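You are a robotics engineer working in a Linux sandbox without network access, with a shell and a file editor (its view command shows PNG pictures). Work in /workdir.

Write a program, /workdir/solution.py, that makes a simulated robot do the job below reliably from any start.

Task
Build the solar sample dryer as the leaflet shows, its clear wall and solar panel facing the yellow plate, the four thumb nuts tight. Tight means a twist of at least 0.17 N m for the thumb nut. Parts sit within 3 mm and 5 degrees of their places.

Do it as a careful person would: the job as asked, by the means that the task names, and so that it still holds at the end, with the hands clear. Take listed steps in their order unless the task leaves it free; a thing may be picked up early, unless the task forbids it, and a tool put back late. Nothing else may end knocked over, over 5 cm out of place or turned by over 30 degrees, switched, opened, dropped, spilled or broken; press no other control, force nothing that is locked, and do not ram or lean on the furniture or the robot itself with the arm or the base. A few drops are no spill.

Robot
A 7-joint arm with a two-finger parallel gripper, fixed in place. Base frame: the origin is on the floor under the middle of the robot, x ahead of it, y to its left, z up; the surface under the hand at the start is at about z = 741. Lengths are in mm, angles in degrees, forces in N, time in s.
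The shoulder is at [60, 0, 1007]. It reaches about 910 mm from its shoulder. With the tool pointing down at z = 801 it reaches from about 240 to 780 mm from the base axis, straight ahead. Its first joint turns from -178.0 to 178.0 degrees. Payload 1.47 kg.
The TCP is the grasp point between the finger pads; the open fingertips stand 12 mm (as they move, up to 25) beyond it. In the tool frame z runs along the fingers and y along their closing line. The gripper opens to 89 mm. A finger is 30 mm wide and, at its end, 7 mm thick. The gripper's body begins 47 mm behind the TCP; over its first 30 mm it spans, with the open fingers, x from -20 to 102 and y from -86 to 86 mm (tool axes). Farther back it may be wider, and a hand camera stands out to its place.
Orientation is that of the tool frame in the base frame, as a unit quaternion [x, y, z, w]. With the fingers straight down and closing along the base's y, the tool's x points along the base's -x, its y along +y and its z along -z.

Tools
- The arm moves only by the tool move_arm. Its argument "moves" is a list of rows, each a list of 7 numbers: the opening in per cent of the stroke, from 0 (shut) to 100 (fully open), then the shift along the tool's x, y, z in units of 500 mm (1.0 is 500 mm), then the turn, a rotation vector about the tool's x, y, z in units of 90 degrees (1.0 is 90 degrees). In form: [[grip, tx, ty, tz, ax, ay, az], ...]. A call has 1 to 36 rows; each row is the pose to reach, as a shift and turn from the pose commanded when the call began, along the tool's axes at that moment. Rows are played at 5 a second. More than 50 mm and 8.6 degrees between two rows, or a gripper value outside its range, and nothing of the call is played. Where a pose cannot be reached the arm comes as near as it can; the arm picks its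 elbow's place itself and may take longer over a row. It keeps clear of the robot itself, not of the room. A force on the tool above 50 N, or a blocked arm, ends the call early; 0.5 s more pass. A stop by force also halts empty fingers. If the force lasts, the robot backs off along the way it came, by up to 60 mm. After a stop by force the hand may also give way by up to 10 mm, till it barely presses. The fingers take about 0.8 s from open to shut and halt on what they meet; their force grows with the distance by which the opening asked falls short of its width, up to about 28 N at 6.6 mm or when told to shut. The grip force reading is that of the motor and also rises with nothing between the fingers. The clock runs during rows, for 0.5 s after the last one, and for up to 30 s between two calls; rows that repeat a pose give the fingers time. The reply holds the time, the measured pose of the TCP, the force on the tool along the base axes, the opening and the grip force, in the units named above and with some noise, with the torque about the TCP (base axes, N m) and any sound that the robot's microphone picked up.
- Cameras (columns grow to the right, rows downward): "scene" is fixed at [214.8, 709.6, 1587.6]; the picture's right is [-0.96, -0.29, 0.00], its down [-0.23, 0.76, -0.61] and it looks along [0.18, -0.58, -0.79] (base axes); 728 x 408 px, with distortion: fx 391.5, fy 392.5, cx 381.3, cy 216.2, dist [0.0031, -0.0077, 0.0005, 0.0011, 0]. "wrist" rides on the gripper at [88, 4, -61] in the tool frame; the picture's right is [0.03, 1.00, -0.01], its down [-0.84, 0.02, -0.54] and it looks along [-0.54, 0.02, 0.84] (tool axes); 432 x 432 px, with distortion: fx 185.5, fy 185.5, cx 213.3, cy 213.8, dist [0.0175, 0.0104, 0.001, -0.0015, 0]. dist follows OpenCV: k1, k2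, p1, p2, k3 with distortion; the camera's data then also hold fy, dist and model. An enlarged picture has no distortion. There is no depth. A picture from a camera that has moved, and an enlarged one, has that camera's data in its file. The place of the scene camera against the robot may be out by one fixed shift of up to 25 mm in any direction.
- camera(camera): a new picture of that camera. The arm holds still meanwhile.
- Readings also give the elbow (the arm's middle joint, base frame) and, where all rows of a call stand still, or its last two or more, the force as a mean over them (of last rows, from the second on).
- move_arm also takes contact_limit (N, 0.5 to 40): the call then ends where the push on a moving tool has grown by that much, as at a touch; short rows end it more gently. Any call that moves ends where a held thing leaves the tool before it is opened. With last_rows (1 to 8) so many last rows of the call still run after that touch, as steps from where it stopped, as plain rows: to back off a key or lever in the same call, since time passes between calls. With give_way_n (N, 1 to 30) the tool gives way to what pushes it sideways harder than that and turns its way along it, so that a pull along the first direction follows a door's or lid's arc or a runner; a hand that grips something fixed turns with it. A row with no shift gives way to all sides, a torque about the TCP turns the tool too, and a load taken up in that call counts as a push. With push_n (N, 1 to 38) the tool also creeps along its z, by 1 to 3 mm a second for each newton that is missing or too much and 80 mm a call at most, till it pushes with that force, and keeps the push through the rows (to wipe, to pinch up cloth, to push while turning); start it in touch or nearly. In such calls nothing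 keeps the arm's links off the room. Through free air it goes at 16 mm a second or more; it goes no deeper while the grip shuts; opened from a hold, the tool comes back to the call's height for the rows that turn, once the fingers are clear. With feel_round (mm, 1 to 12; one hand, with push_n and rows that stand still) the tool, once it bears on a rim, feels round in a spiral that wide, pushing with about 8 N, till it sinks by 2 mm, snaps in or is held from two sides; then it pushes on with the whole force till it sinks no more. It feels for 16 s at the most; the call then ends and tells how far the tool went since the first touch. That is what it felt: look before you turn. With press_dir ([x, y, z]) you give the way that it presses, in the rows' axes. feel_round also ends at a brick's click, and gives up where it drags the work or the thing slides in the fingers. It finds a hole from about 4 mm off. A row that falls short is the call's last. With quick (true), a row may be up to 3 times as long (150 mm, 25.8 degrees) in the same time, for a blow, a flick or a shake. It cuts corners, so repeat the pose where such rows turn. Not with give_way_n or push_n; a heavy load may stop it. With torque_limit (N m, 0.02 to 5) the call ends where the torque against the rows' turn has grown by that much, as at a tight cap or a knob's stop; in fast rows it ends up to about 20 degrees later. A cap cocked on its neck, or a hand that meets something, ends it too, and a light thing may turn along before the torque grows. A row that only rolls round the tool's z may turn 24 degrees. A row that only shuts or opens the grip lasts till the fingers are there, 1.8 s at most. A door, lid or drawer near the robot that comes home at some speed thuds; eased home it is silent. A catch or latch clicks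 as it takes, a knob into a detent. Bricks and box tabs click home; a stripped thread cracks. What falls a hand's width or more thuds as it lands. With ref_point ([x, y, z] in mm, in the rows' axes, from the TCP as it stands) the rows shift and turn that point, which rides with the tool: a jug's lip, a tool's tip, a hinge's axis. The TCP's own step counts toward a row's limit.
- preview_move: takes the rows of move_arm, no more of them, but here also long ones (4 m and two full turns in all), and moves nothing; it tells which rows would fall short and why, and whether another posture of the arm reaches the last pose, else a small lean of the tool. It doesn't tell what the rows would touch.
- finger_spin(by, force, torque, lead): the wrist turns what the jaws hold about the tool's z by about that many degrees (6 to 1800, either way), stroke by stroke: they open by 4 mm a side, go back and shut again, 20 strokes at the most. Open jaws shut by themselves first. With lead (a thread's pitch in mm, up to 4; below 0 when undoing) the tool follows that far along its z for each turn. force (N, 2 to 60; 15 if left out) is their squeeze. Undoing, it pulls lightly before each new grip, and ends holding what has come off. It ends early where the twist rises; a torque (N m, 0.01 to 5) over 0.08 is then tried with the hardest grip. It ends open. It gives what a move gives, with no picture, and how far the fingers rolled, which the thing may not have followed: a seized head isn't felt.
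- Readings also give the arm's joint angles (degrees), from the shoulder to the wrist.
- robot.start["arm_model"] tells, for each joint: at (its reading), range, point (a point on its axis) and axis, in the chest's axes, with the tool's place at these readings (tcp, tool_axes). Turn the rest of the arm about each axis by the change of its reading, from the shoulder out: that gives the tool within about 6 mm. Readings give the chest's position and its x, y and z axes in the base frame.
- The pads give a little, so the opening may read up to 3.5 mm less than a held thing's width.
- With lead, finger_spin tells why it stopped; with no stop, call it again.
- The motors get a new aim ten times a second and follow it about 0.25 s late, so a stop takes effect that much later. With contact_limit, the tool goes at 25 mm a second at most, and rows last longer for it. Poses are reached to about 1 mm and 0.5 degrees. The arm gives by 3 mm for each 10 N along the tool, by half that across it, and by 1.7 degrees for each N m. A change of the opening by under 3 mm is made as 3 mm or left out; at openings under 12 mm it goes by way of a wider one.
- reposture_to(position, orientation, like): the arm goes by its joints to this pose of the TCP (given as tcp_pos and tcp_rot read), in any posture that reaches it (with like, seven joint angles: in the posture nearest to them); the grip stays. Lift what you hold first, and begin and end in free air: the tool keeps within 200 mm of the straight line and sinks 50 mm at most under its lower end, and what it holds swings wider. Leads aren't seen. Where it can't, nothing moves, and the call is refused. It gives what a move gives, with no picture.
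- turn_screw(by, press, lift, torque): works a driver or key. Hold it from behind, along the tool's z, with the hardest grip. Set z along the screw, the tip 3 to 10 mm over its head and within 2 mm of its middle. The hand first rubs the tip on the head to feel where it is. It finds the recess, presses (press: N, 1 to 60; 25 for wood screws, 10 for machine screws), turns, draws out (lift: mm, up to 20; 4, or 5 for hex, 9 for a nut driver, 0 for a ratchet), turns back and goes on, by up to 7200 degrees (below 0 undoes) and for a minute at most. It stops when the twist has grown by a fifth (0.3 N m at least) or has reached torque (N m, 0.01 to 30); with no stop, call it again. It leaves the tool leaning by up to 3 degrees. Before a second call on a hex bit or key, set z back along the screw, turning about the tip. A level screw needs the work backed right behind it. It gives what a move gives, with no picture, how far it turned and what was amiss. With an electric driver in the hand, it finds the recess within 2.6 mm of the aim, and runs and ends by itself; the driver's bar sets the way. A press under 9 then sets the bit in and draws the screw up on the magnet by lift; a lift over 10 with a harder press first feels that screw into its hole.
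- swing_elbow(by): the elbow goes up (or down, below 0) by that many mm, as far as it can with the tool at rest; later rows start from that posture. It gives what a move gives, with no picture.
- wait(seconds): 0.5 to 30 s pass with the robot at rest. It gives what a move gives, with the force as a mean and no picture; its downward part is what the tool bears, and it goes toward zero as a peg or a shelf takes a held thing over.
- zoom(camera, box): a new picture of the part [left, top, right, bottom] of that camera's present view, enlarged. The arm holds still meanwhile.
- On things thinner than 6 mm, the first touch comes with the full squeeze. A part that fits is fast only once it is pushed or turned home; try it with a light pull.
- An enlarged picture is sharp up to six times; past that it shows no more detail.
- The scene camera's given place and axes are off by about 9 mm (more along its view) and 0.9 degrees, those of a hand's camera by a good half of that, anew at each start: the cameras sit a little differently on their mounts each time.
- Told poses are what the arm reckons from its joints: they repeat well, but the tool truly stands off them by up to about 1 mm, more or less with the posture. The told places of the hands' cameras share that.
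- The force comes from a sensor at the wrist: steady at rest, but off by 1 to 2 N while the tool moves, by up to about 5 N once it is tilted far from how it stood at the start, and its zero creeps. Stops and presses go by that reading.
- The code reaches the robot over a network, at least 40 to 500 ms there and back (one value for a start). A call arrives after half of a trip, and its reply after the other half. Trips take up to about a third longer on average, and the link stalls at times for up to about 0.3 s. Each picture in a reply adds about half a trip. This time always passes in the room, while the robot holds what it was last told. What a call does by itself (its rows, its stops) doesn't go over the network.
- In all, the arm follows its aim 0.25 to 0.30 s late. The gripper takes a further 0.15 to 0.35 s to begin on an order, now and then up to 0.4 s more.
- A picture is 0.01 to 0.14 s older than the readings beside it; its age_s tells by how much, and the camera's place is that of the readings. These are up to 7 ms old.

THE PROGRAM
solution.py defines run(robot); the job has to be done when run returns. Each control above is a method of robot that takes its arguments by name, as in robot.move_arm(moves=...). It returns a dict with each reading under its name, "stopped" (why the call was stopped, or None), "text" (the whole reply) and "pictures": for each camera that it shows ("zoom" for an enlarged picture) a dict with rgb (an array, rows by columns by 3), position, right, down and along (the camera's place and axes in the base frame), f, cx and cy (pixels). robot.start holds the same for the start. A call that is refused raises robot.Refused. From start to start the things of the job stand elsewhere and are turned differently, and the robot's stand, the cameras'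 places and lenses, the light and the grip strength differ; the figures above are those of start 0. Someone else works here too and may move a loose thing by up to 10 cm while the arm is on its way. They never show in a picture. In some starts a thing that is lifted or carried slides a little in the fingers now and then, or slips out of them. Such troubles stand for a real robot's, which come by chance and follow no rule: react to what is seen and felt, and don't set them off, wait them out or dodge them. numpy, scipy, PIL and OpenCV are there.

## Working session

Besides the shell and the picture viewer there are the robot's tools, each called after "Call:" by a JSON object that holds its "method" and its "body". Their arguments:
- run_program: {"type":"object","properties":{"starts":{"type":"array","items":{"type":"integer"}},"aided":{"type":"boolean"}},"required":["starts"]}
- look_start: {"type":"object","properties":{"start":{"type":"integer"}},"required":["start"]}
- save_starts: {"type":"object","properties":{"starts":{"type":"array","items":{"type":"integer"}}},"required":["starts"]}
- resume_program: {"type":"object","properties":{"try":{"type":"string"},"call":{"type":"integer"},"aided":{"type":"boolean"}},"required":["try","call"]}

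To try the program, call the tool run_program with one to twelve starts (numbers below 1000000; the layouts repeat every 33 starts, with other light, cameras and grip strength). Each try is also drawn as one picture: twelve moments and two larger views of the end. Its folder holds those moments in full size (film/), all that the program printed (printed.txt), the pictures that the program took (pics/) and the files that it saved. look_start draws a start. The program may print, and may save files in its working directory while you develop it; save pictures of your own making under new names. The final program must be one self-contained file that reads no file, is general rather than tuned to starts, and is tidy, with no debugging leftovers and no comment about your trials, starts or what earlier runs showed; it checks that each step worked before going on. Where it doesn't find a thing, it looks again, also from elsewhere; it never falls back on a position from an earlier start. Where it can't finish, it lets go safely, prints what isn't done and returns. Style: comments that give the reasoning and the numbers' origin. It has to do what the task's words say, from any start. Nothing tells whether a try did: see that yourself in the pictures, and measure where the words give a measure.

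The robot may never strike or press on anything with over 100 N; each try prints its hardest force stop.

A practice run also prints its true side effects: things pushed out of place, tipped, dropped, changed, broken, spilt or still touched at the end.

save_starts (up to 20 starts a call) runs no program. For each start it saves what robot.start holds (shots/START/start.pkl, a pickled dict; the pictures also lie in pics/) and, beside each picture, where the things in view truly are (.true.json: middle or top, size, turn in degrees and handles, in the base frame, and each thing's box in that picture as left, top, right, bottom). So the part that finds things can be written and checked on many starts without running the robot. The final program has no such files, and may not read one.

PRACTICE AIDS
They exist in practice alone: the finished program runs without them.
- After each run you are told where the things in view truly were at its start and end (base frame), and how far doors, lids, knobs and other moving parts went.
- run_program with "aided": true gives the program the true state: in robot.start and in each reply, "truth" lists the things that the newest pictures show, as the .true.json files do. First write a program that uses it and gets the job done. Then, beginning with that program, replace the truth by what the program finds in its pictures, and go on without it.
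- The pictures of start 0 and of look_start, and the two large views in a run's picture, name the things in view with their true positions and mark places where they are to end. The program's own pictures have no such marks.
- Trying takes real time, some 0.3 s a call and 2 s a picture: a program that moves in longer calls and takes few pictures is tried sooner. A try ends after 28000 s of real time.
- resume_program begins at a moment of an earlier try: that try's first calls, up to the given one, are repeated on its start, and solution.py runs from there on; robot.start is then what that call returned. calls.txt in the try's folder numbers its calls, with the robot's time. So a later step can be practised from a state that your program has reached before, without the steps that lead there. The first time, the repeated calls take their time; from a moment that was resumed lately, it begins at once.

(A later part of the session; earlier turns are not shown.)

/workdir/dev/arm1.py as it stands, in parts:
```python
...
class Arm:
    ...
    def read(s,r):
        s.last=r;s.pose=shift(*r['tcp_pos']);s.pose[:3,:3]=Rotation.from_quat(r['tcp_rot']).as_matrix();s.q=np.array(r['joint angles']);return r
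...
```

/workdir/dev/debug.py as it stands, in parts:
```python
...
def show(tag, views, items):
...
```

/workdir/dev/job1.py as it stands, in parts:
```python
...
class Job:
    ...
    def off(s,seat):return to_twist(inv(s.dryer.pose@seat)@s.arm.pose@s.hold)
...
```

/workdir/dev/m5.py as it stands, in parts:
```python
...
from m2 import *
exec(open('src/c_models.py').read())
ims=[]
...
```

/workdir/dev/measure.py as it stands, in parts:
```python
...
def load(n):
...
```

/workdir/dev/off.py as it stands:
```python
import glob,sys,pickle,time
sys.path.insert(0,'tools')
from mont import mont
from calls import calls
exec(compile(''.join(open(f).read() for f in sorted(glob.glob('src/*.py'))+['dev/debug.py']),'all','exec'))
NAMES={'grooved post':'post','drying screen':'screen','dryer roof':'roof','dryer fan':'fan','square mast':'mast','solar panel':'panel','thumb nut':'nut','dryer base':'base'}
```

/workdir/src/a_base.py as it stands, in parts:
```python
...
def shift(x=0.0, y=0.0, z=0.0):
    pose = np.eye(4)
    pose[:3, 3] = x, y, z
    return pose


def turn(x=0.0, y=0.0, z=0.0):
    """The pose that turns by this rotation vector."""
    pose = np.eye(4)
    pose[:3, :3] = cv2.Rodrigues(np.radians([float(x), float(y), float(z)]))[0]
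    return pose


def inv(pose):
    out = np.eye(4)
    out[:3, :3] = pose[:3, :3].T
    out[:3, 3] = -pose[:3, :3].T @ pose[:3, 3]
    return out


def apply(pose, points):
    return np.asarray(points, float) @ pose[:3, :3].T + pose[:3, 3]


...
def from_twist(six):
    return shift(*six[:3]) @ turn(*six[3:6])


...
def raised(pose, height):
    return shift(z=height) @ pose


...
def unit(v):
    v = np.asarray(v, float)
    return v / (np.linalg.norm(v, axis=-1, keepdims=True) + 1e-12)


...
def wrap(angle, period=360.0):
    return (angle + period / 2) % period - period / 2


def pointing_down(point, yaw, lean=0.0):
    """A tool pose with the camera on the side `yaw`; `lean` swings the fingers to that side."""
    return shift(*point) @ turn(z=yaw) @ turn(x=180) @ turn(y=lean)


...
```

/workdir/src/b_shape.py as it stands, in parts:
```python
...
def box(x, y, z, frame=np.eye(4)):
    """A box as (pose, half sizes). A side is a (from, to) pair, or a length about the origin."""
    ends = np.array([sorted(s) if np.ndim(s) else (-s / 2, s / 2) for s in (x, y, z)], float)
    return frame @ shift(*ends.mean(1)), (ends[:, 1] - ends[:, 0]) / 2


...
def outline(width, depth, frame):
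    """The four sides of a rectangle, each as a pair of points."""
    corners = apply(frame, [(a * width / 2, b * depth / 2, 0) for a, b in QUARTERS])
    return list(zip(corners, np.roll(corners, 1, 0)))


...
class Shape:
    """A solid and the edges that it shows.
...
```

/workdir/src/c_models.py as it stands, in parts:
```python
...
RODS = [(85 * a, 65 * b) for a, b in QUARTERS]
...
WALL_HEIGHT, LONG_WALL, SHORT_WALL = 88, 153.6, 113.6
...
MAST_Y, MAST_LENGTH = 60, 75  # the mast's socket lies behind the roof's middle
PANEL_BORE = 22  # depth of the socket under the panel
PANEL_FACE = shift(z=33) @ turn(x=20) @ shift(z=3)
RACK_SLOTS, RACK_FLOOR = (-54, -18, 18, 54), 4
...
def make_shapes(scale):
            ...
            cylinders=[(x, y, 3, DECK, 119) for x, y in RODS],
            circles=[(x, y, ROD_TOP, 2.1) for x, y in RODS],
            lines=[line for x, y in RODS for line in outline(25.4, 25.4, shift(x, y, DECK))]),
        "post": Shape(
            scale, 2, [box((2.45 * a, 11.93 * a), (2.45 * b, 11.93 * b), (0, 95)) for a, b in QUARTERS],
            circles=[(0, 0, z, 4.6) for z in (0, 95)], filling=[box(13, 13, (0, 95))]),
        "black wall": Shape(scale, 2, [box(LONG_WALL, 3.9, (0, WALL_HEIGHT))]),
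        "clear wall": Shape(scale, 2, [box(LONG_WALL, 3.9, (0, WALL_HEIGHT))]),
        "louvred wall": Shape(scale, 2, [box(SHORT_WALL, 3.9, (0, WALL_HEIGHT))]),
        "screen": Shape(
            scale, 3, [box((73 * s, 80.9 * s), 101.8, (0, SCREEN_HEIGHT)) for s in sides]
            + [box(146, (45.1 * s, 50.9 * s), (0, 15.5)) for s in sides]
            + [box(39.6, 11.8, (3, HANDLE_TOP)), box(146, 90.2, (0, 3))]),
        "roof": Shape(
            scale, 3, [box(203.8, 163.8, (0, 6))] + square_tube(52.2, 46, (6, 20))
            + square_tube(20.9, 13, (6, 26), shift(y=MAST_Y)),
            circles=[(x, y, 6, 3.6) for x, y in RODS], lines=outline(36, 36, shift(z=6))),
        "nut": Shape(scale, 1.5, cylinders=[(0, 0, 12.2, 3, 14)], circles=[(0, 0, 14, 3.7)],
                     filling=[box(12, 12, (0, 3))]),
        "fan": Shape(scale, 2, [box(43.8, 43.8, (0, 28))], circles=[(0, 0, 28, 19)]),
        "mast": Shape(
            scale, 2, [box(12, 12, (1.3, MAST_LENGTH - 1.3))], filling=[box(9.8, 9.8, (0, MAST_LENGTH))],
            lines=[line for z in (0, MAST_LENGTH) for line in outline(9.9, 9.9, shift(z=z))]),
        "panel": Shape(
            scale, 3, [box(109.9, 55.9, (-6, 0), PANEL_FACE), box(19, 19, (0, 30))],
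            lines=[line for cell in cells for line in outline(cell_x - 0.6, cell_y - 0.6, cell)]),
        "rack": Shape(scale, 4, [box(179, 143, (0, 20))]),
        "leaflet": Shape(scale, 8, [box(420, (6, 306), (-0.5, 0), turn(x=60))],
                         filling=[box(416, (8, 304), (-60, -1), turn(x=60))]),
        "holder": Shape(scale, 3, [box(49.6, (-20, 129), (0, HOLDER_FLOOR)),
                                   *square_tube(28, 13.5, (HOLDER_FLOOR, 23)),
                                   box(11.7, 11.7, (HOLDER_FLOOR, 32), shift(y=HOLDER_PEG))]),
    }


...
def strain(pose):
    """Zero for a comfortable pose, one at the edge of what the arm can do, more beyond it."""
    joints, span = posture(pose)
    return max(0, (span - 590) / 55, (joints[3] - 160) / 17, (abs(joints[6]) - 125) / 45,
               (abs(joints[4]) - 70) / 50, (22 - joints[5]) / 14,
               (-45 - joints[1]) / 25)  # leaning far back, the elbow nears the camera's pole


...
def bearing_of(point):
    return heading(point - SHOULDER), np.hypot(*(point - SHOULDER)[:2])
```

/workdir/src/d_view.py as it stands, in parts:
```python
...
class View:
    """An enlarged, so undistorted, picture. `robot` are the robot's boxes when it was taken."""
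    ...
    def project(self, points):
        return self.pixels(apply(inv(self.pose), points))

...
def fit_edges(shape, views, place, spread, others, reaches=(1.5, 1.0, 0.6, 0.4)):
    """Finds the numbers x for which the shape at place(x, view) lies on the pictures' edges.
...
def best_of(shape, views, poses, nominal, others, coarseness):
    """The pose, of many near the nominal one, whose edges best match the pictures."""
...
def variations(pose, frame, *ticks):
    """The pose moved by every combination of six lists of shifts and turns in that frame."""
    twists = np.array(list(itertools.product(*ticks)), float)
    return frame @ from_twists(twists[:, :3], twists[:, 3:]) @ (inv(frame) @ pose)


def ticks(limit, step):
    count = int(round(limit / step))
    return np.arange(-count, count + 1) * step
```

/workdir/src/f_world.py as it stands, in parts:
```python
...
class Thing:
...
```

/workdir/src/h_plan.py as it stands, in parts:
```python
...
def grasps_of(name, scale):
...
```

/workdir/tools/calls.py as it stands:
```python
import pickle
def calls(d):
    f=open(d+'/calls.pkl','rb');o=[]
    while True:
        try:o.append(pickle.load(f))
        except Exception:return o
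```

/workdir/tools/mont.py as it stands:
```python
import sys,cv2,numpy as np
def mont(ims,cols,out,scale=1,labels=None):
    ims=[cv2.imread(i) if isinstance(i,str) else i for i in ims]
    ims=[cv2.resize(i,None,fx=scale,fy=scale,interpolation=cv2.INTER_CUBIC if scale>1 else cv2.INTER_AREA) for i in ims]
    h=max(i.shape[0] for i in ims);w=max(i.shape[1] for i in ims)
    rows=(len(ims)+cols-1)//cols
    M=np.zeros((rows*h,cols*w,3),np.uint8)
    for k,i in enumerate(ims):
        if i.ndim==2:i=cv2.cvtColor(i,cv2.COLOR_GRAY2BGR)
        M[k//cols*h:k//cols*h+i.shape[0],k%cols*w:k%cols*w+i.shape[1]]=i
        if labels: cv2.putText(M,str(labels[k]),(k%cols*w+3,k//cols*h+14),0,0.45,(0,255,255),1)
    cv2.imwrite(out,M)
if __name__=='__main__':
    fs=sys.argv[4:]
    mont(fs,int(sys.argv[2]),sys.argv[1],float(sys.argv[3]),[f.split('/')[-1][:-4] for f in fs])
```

View /workdir/v/leaf0.png

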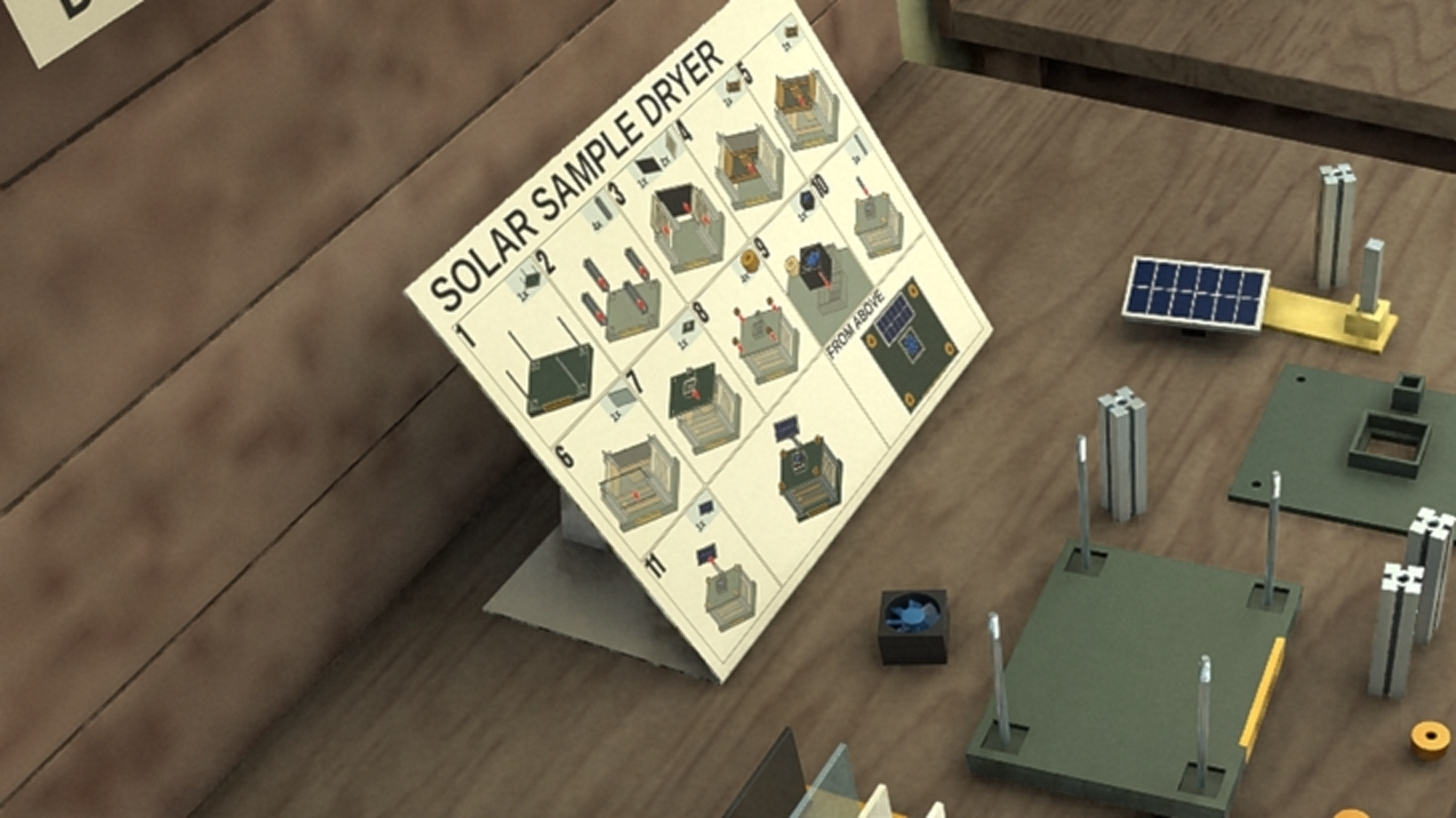

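View /workdir/v/survey0.jpg

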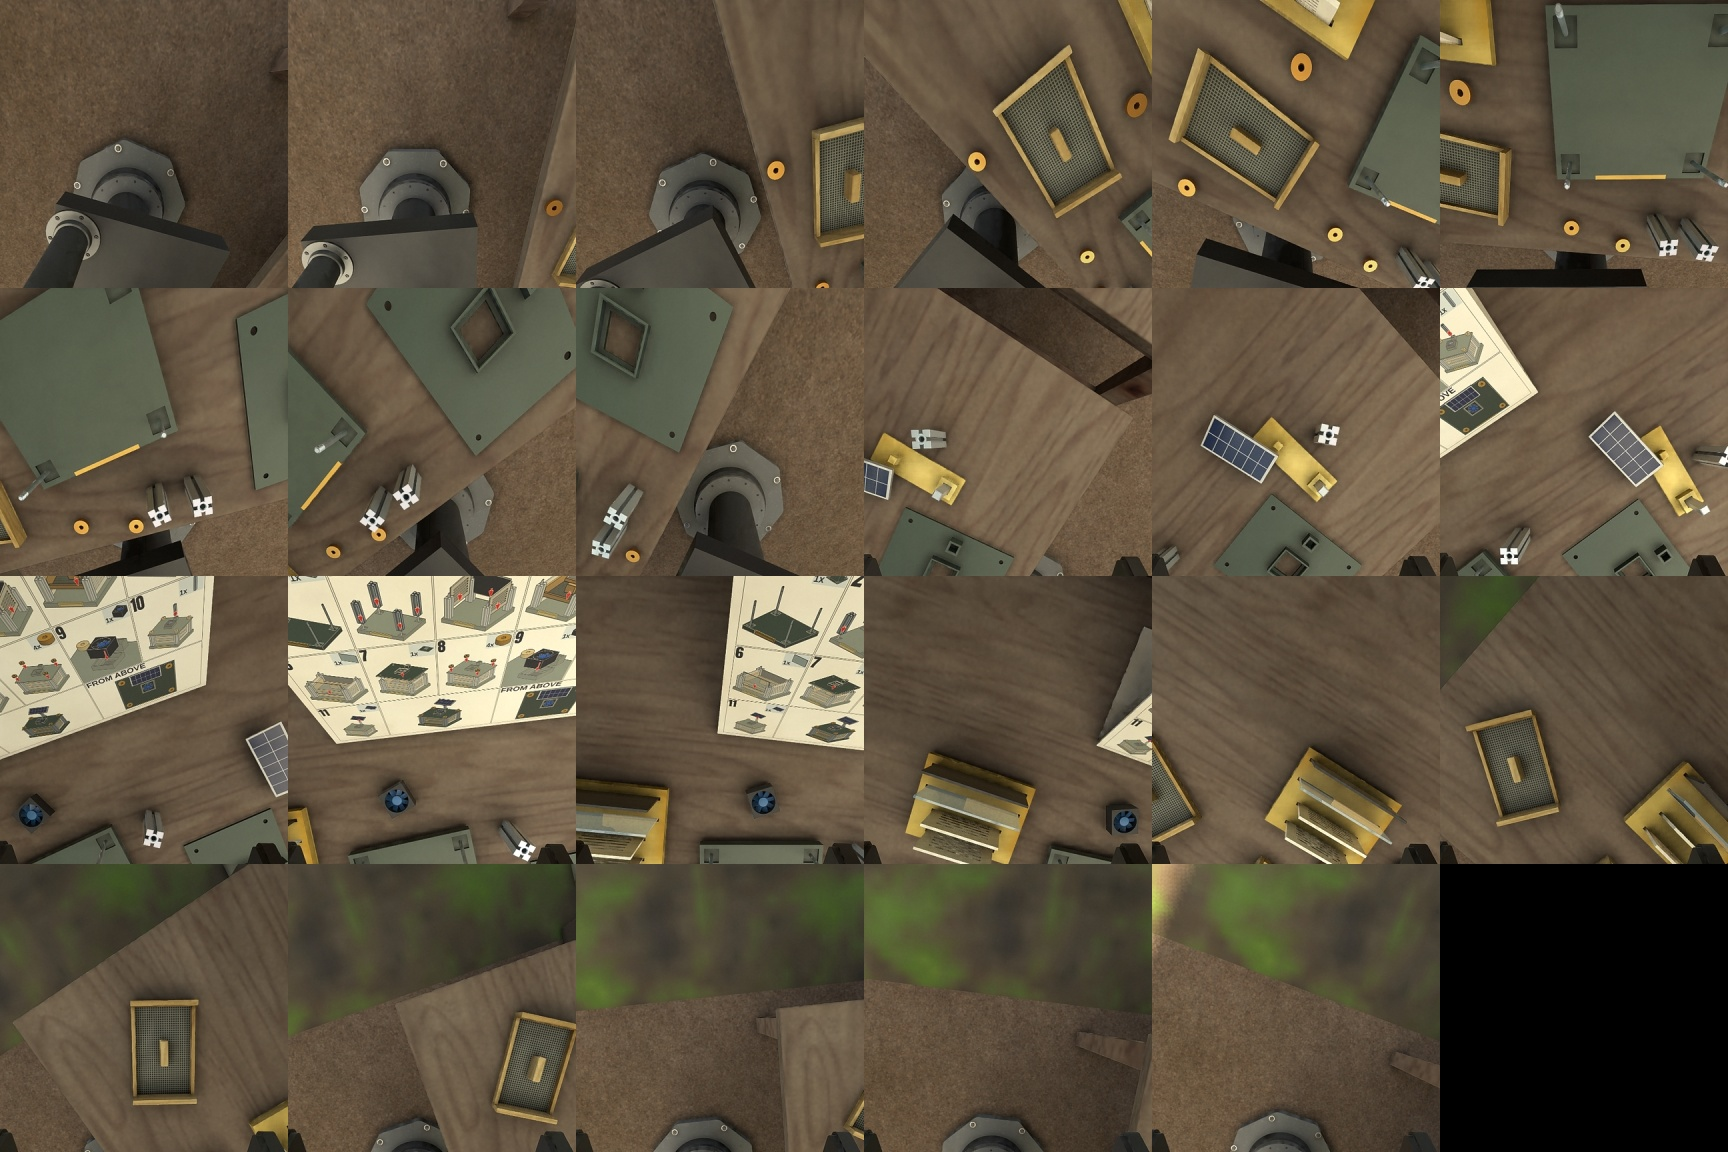

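```bash
cd /workdir && ls shots/3 shots/3/pics && cat > /tmp/a.py <<'E'
exec(open('dev/off.py').read())
import json
def truth_of(n):
    T={}
    for f in glob.glob(f'shots/{n}/pics/*.true.json'):
        d=json.load(open(f));d=d if isinstance(d,list) else d.get('things',d)
        for t in d:T[(t['name'],tuple(t['centre']))]=t
    return list(T.values())
for n in range(20):
    T=truth_of(n);b=[t for t in T if t['name']=='dryer base']
    s=b[0]['size'][0]/210 if b else .96
    o=[]
    for t in T:
        nm=NAMES.get(t['name'],t['name'])
        P=shift(*t['centre'][:2],t['foot_top_z'][0])@turn(z=t['yaw'])
        az,r=bearing_of(P[:3,3])
        if nm=='base':
            o.append('base az%.0f r%.0f yaw%.0f rod %.2f'%(az,r,t['yaw']-az,max(strain(pointing_down(apply(P,[x*s,y*s,150]),az)) for x,y in RODS)));continue
        G=grasps_of(nm,s);st=[(max(strain(P@g.tool),strain(raised(P@g.tool,20))),g.cost) for g in G]
        ok=[c for a,c in st if a<.95]
        if nm=='panel' or not ok or min(ok)>.5:o.append('%s az%.0f r%.0f yaw%.0f t%s %s'%(nm,az,r,wrap(t['yaw']-az),t['tilt'],'lean%.0f'%(35*min(ok)**.5) if ok else 'NONE %.2f'%min(a for a,c in st)))
    print(n,'%.3f'%s,len(T),' | '.join(o))
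E
python /tmp/a.py; cat runs/010_start1/printed.txt | grep -v '^ *$' | tail -8 | cut -c1-220; ls runs/010_start1 | head -20
```

```text
shots/3:
pics
start.pkl

shots/3/pics:
000_scene.json
000_scene.png
000_scene.true.json
000_wrist.json
000_wrist.png
000_wrist.true.json
0 0.967 16 base az-11 r392 yaw-79 rod 0.00 | panel az-45 r643 yaw-129 t0 lean0
1 0.943 16 base az35 r526 yaw-80 rod 0.00 | panel az6 r724 yaw-98 t0 lean0
2 1.000 16 base az28 r552 yaw145 rod 0.17 | screen az64 r800 yaw71 t0 NONE 1.77 | panel az-31 r479 yaw-143 t0 lean0
3 0.933 16 base az49 r551 yaw-87 rod 0.00 | panel az5 r770 yaw-140 t0 lean0
4 0.933 16 base az54 r566 yaw-21 rod 0.23 | panel az24 r701 yaw11 t0 lean10
5 0.924 16 base az47 r462 yaw-87 rod 0.00 | panel az21 r730 yaw132 t0 lean40
6 0.976 16 base az4 r427 yaw-100 rod 0.00 | panel az-25 r603 yaw-138 t0 lean0
7 0.948 16 base az39 r632 yaw-155 rod 1.44 | post az1 r811 yaw31 t0 lean30 | panel az14 r844 yaw-130 t0 lean30
8 0.995 16 base az35 r542 yaw-77 rod 0.00 | panel az-3 r772 yaw-61 t66 lean0
9 0.957 16 base az41 r529 yaw-96 rod 0.00 | panel az13 r782 yaw138 t0 lean50
10 0.929 16 base az-24 r511 yaw197 rod 0.00 | panel az-63 r720 yaw72 t0 NONE 1.53
11 0.995 16 base az45 r475 yaw-86 rod 0.00 | panel az9 r807 yaw45 t0 NONE 1.35
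12 0.938 16 base az8 r415 yaw-165 rod 0.00 | panel az-17 r673 yaw103 t0 NONE 1.07
13 0.976 16 base az-1 r422 yaw-80 rod 0.00 | panel az-45 r675 yaw-113 t0 lean0
14 0.929 16 base az31 r452 yaw-96 rod 0.00 | panel az-16 r677 yaw-19 t0 lean0
15 0.971 16 base az24 r553 yaw-90 rod 0.00 | post az7 r817 yaw-172 t0 lean30 | panel az-12 r853 yaw24 t0 NONE 1.10
16 0.938 16 base az65 r519 yaw-101 rod 0.00 | fan az39 r804 yaw78 t0 lean30 | panel az30 r725 yaw-43 t66 lean0
17 0.986 16 base az47 r525 yaw3 rod 0.00 | panel az4 r718 yaw-130 t0 lean0
18 0.976 16 base az5 r402 yaw5 rod 0.00 | panel az-38 r709 yaw-110 t0 lean0
19 0.948 16 base az-5 r440 yaw-85 rod 0.00 | panel az-43 r681 yaw-129 t0 lean0
  85.9 sits [ 0.3   0.16 -0.14  0.04  0.09  0.15] 0.74
  85.9 plan post 0.35 [ 14.74 416.71 830.73  -0.     0.   -15.26] [ 43.45 578.88 846.78  -0.06  -0.01  -1.25]
  89.1 look 110 [-0.    1.07 -0.07  0.05 -0.01 -0.08] 0.8
  91.0 look 45 [-0.08  0.1  -0.12  0.04 -0.01  0.06] 0.79
  96.5 width 22.4 22.52 27.8 [-0.15 -0.01  0.47] [-0.36 -0.01  0.24  0.01 -0.12 -0.04]
  98.1 lifted 22.4 [-0.3  0.1 -0.3]
 100.4 stopped stopped in row 8: the held thing left the tool; the commanded pose is now the measured one [85.8  4.2] [-0.1  0.2  0.2] 
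 100.4 trouble way blocked
calls.pkl
calls.txt
d001_pick_post.jpg
d002_over_post.jpg
d003_over_post.jpg
d004_sits_post.jpg
d005_sits_post.jpg
d006_pick_post.jpg
film
film.png
pics
printed.txt
solution.py
```

```bash
cd /workdir
python - <<'E'
import re
p='src/c_models.py';t=open(p).read()
t=t.replace("PANEL_BORE = 22 ","PANEL_BORE = 19.5 ")
t=t.replace('''"louvred wall": Shape(scale, 2, [box(SHORT_WALL, 3.9, (0, WALL_HEIGHT))]),''','''"louvred wall": Shape(
            scale, 2, [box(SHORT_WALL, 3.9, (0, WALL_HEIGHT))]),''')
t=t.replace('''        "nut": Shape(scale, 1.5, cylinders=[(0, 0, 12.2, 3, 14)], circles=[(0, 0, 14, 3.7)],
                     filling=[box(12, 12, (0, 3))]),
        "fan": Shape(scale, 2, [box(43.8, 43.8, (0, 28))], circles=[(0, 0, 28, 19)]),''','''        "nut": Shape(scale, 1.5, cylinders=[(0, 0, 12.2, 3, 14), (0, 0, 7.3, 0, 3)],
                     circles=[(0, 0, 14, 3.7), (0, 0, 0, 5)]),
        "fan": Shape(scale, 2, [box(43.8, 43.8, (0, 28))], circles=[(0, 0, z, 19) for z in (0, 28)],
                     lines=[line for a in (0, 90) for line in outline(38, 3.5, turn(z=a))[1::2]]),''')
t=t.replace('''"rack": Shape(scale, 4, [box(179, 143, (0, 20))]),''','''"rack": Shape(scale, 4, [box(179, 143, (0, 20))],
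                      lines=[line for y, length in zip(RACK_SLOTS, (SHORT_WALL, SHORT_WALL, LONG_WALL, LONG_WALL))
                             for line in outline(length + 4, 6, shift(0, y, 20))]),''')
open(p,'w').write(t)
E
cat > /tmp/a.py <<'E'
exec(open('dev/off.py').read())
import os
L,s,b=pickle.load(open('runs/016_start0/under.pkl','rb'))
S=make_shapes(s);os.chdir('/tmp');os.system('rm -f d0*.jpg')
for n,d,P in L:
    print(n)
    v=View.__new__(View);v.__dict__.update(d)
    if n in S:show(n,[v],[Thing(n,S[n],P)])
print(glob.glob('d0*.jpg'))
E
python /tmp/a.py; cat dev/under.py | cut -c1-250; ls runs/016_start0
```

```text
panel
panel
nut
nut
fan
fan
louvred wall
louvred wall
black wall
black wall
rack
rack
post
post
['d005_fan.jpg', 'd001_panel.jpg', 'd009_black_wall.jpg', 'd013_post.jpg', 'd012_rack.jpg', 'd007_louvred_wall.jpg', 'd011_rack.jpg', 'd002_panel.jpg', 'd014_post.jpg', 'd010_black_wall.jpg', 'd008_louvred_wall.jpg', 'd003_nut.jpg', 'd004_nut.jpg', 'd006_fan.jpg']
def run(robot):
    j=Job(robot);j.survey();a=j.arm;w=j.world;out=[]
    for name in ('panel','nut','fan','louvred wall','black wall','post'):
        t=w.named(name)[0 if name!='post' else 2];g,_=j.plan(t,shift(z=200));j.pick(t,g);home=t.pose.copy()
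        j.travel(from_polar([30,500,1150,0,0,0]))
        for roll in (0,60):
            P=pointing_down(at_bearing(60,560,1200),105,100)@turn(z=roll)
            j.travel(P);t.pose=a.pose@j.hold;v=j.cams.view('scene',t.skin,8);out.append((name,v.__dict__,t.pose.copy()))
        j.travel(from_polar([30,500,1150,0,0,0]))
        if name=='black wall':
            for d in (-50,50):
                j.travel(j.camera_at(home[:3,3]+[d-100,d,330],15,20));out.append(('rack',j.cams.view('wrist',home[:3,3]+[-52,0,15],100).__dict__,home))
        if name=='panel':
            m=w.named('mast')[0];j.travel(raised(home,140)@inv(j.hold))
            M=min([m.pose@turn(z=y) for y in FOUR_WAYS],key=lambda p:gap(p,home)[1]);j.travel(raised(M,100)@inv(j.hold));a.line(raised(M,78)@inv(j.hold))
            a.line(raised(M,40)@inv(j.hold),1.2,contact_limit=3);log('bore',to_twist(inv(M)@a.pose@j.hold)/w.scale,a.force);a.line(raised(M,110)@inv(j.hold),10)
        j.travel(raised(home,110)@inv(j.hold));a.line(raised(home,.5)@inv(j.hold),contact_limit=4);log('back',to_twist(inv(home)@a.pose@j.hold));a.set_opening(g.opening);j.held=None;t.pose=home;a.line(raised(a.aim,90))
    pickle.dump((out,w.scale,w.bench),open('under.pkl','wb'));print(' '*3000)
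calls.txt
d001_pick_panel.jpg
d002_pick_nut.jpg
d003_pick_fan.jpg
d004_pick_louvred_wall.jpg
d005_pick_louvred_wall.jpg
d006_pick_black_wall.jpg
d007_pick_black_wall.jpg
d008_pick_post.jpg
film
film.png
pics
printed.txt
solution.py
under.pkl
```

```bash
cd /workdir && cat > /tmp/a.py <<'E'
exec(open('dev/off.py').read())
L,s,b=pickle.load(open('runs/016_start0/under.pkl','rb'))
S=make_shapes(s);V={}
for n,d,P in L:
    v=View.__new__(View);v.__dict__.update(d);v.doubt=3;V.setdefault(n,[]).append((v,P))
def rect(v,F,X,Y,k=4):
    xs=np.arange(-X,X,1/k);ys=np.arange(Y[1],Y[0],-1/k)
    g=np.stack([*np.meshgrid(xs,ys),np.zeros((len(ys),len(xs)))],-1)*s
    im=cv2.remap(v.rgb,v.project(apply(F,g)).astype(np.float32),None,cv2.INTER_CUBIC)[...,::-1].copy()
    for x in range(-X,X,10):cv2.line(im,((x+X)*k,0),((x+X)*k,8),(0,0,255));cv2.putText(im,str(x),((x+X)*k-8,20),0,.35,(0,0,255))
    for y in range(Y[0],Y[1],10):cv2.line(im,(0,(Y[1]-y)*k),(8,(Y[1]-y)*k),(0,0,255));cv2.putText(im,str(y),(10,(Y[1]-y)*k+4),0,.35,(0,0,255))
    return im,xs,ys
ims=[]
for v,P in V['louvred wall']:
    sh=S['louvred wall'];G=v.pose.copy();G[:3,3]=P[:3,3]
    Q=best_of(sh,[v],variations(P,G,ticks(10,1),ticks(10,1),[0],[0],[0],ticks(4,1)),P,[],1)
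    x,q=fit_edges(sh,[v],lambda x,_:Q@from_twist(x),[30,30,30,2,2,2],[]);Q=Q@from_twist(x);print(q)
    side=np.sign(apply(inv(Q),v.eye)[1]);im,xs,ys=rect(v,Q@shift(y=side*1.9)@turn(x=90),70,(-10,100));ims.append(im);print(unit(apply(inv(Q),v.eye)))
    pr=im[:,(np.abs(xs)>22)&(np.abs(xs)<36)].mean((1,2));d=np.abs(np.gradient(pr));print([ys[i] for i in range(1,len(d)-1) if d[i]>3 and d[i]>=d[i-1] and d[i]>d[i+1]])
R=V['rack'][0][1]@shift(0,-54*s,-4*s);U=[v for v,_ in V['rack']]
for v in U:v.doubt=.1
x,q=fit_edges(S['rack'],U,lambda x,_:R@from_twist(x),[3,3,.5,.1,.1,2],[],(3,2,1,.5));R=R@from_twist(x);print(x,q)
for v in U:ims.append(rect(v,R@shift(z=20*s),100,(-80,80))[0])
mont(ims,2,'v/a.png')
E
python /tmp/a.py
```

```text
0.7769421672737766
[-0.82 -0.2  -0.53]
[np.float64(87.75), np.float64(73.0), np.float64(70.5), np.float64(67.0), np.float64(60.75), np.float64(57.0), np.float64(50.75), np.float64(47.25), np.float64(41.0), np.float64(37.25), np.float64(31.0), np.float64(27.25), np.float64(21.0), np.float64(17.25), np.float64(0.25), np.float64(-8.5)]
0.8661738335090085
[-0.24 -0.82 -0.53]
[np.float64(93.25), np.float64(88.0), np.float64(87.0), np.float64(70.75), np.float64(70.0), np.float64(67.75), np.float64(67.0), np.float64(66.25), np.float64(61.75), np.float64(61.0), np.float64(57.75), np.float64(57.0), np.float64(56.25), np.float64(51.75), np.float64(51.0), np.float64(47.75), np.float64(47.0), np.float64(46.25), np.float64(41.75), np.float64(41.0), np.float64(37.75), np.float64(37.0), np.float64(31.75), np.float64(31.0), np.float64(30.25), np.float64(28.0), np.float64(27.25), np.float64(21.75), np.float64(21.0), np.float64(18.0), np.float64(17.25), np.float64(0.75), np.float64(0.0), np.float64(-2.5)]
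[ 0.28  0.44  1.53  0.05  0.02 -0.01] 0.4823490817633184
```

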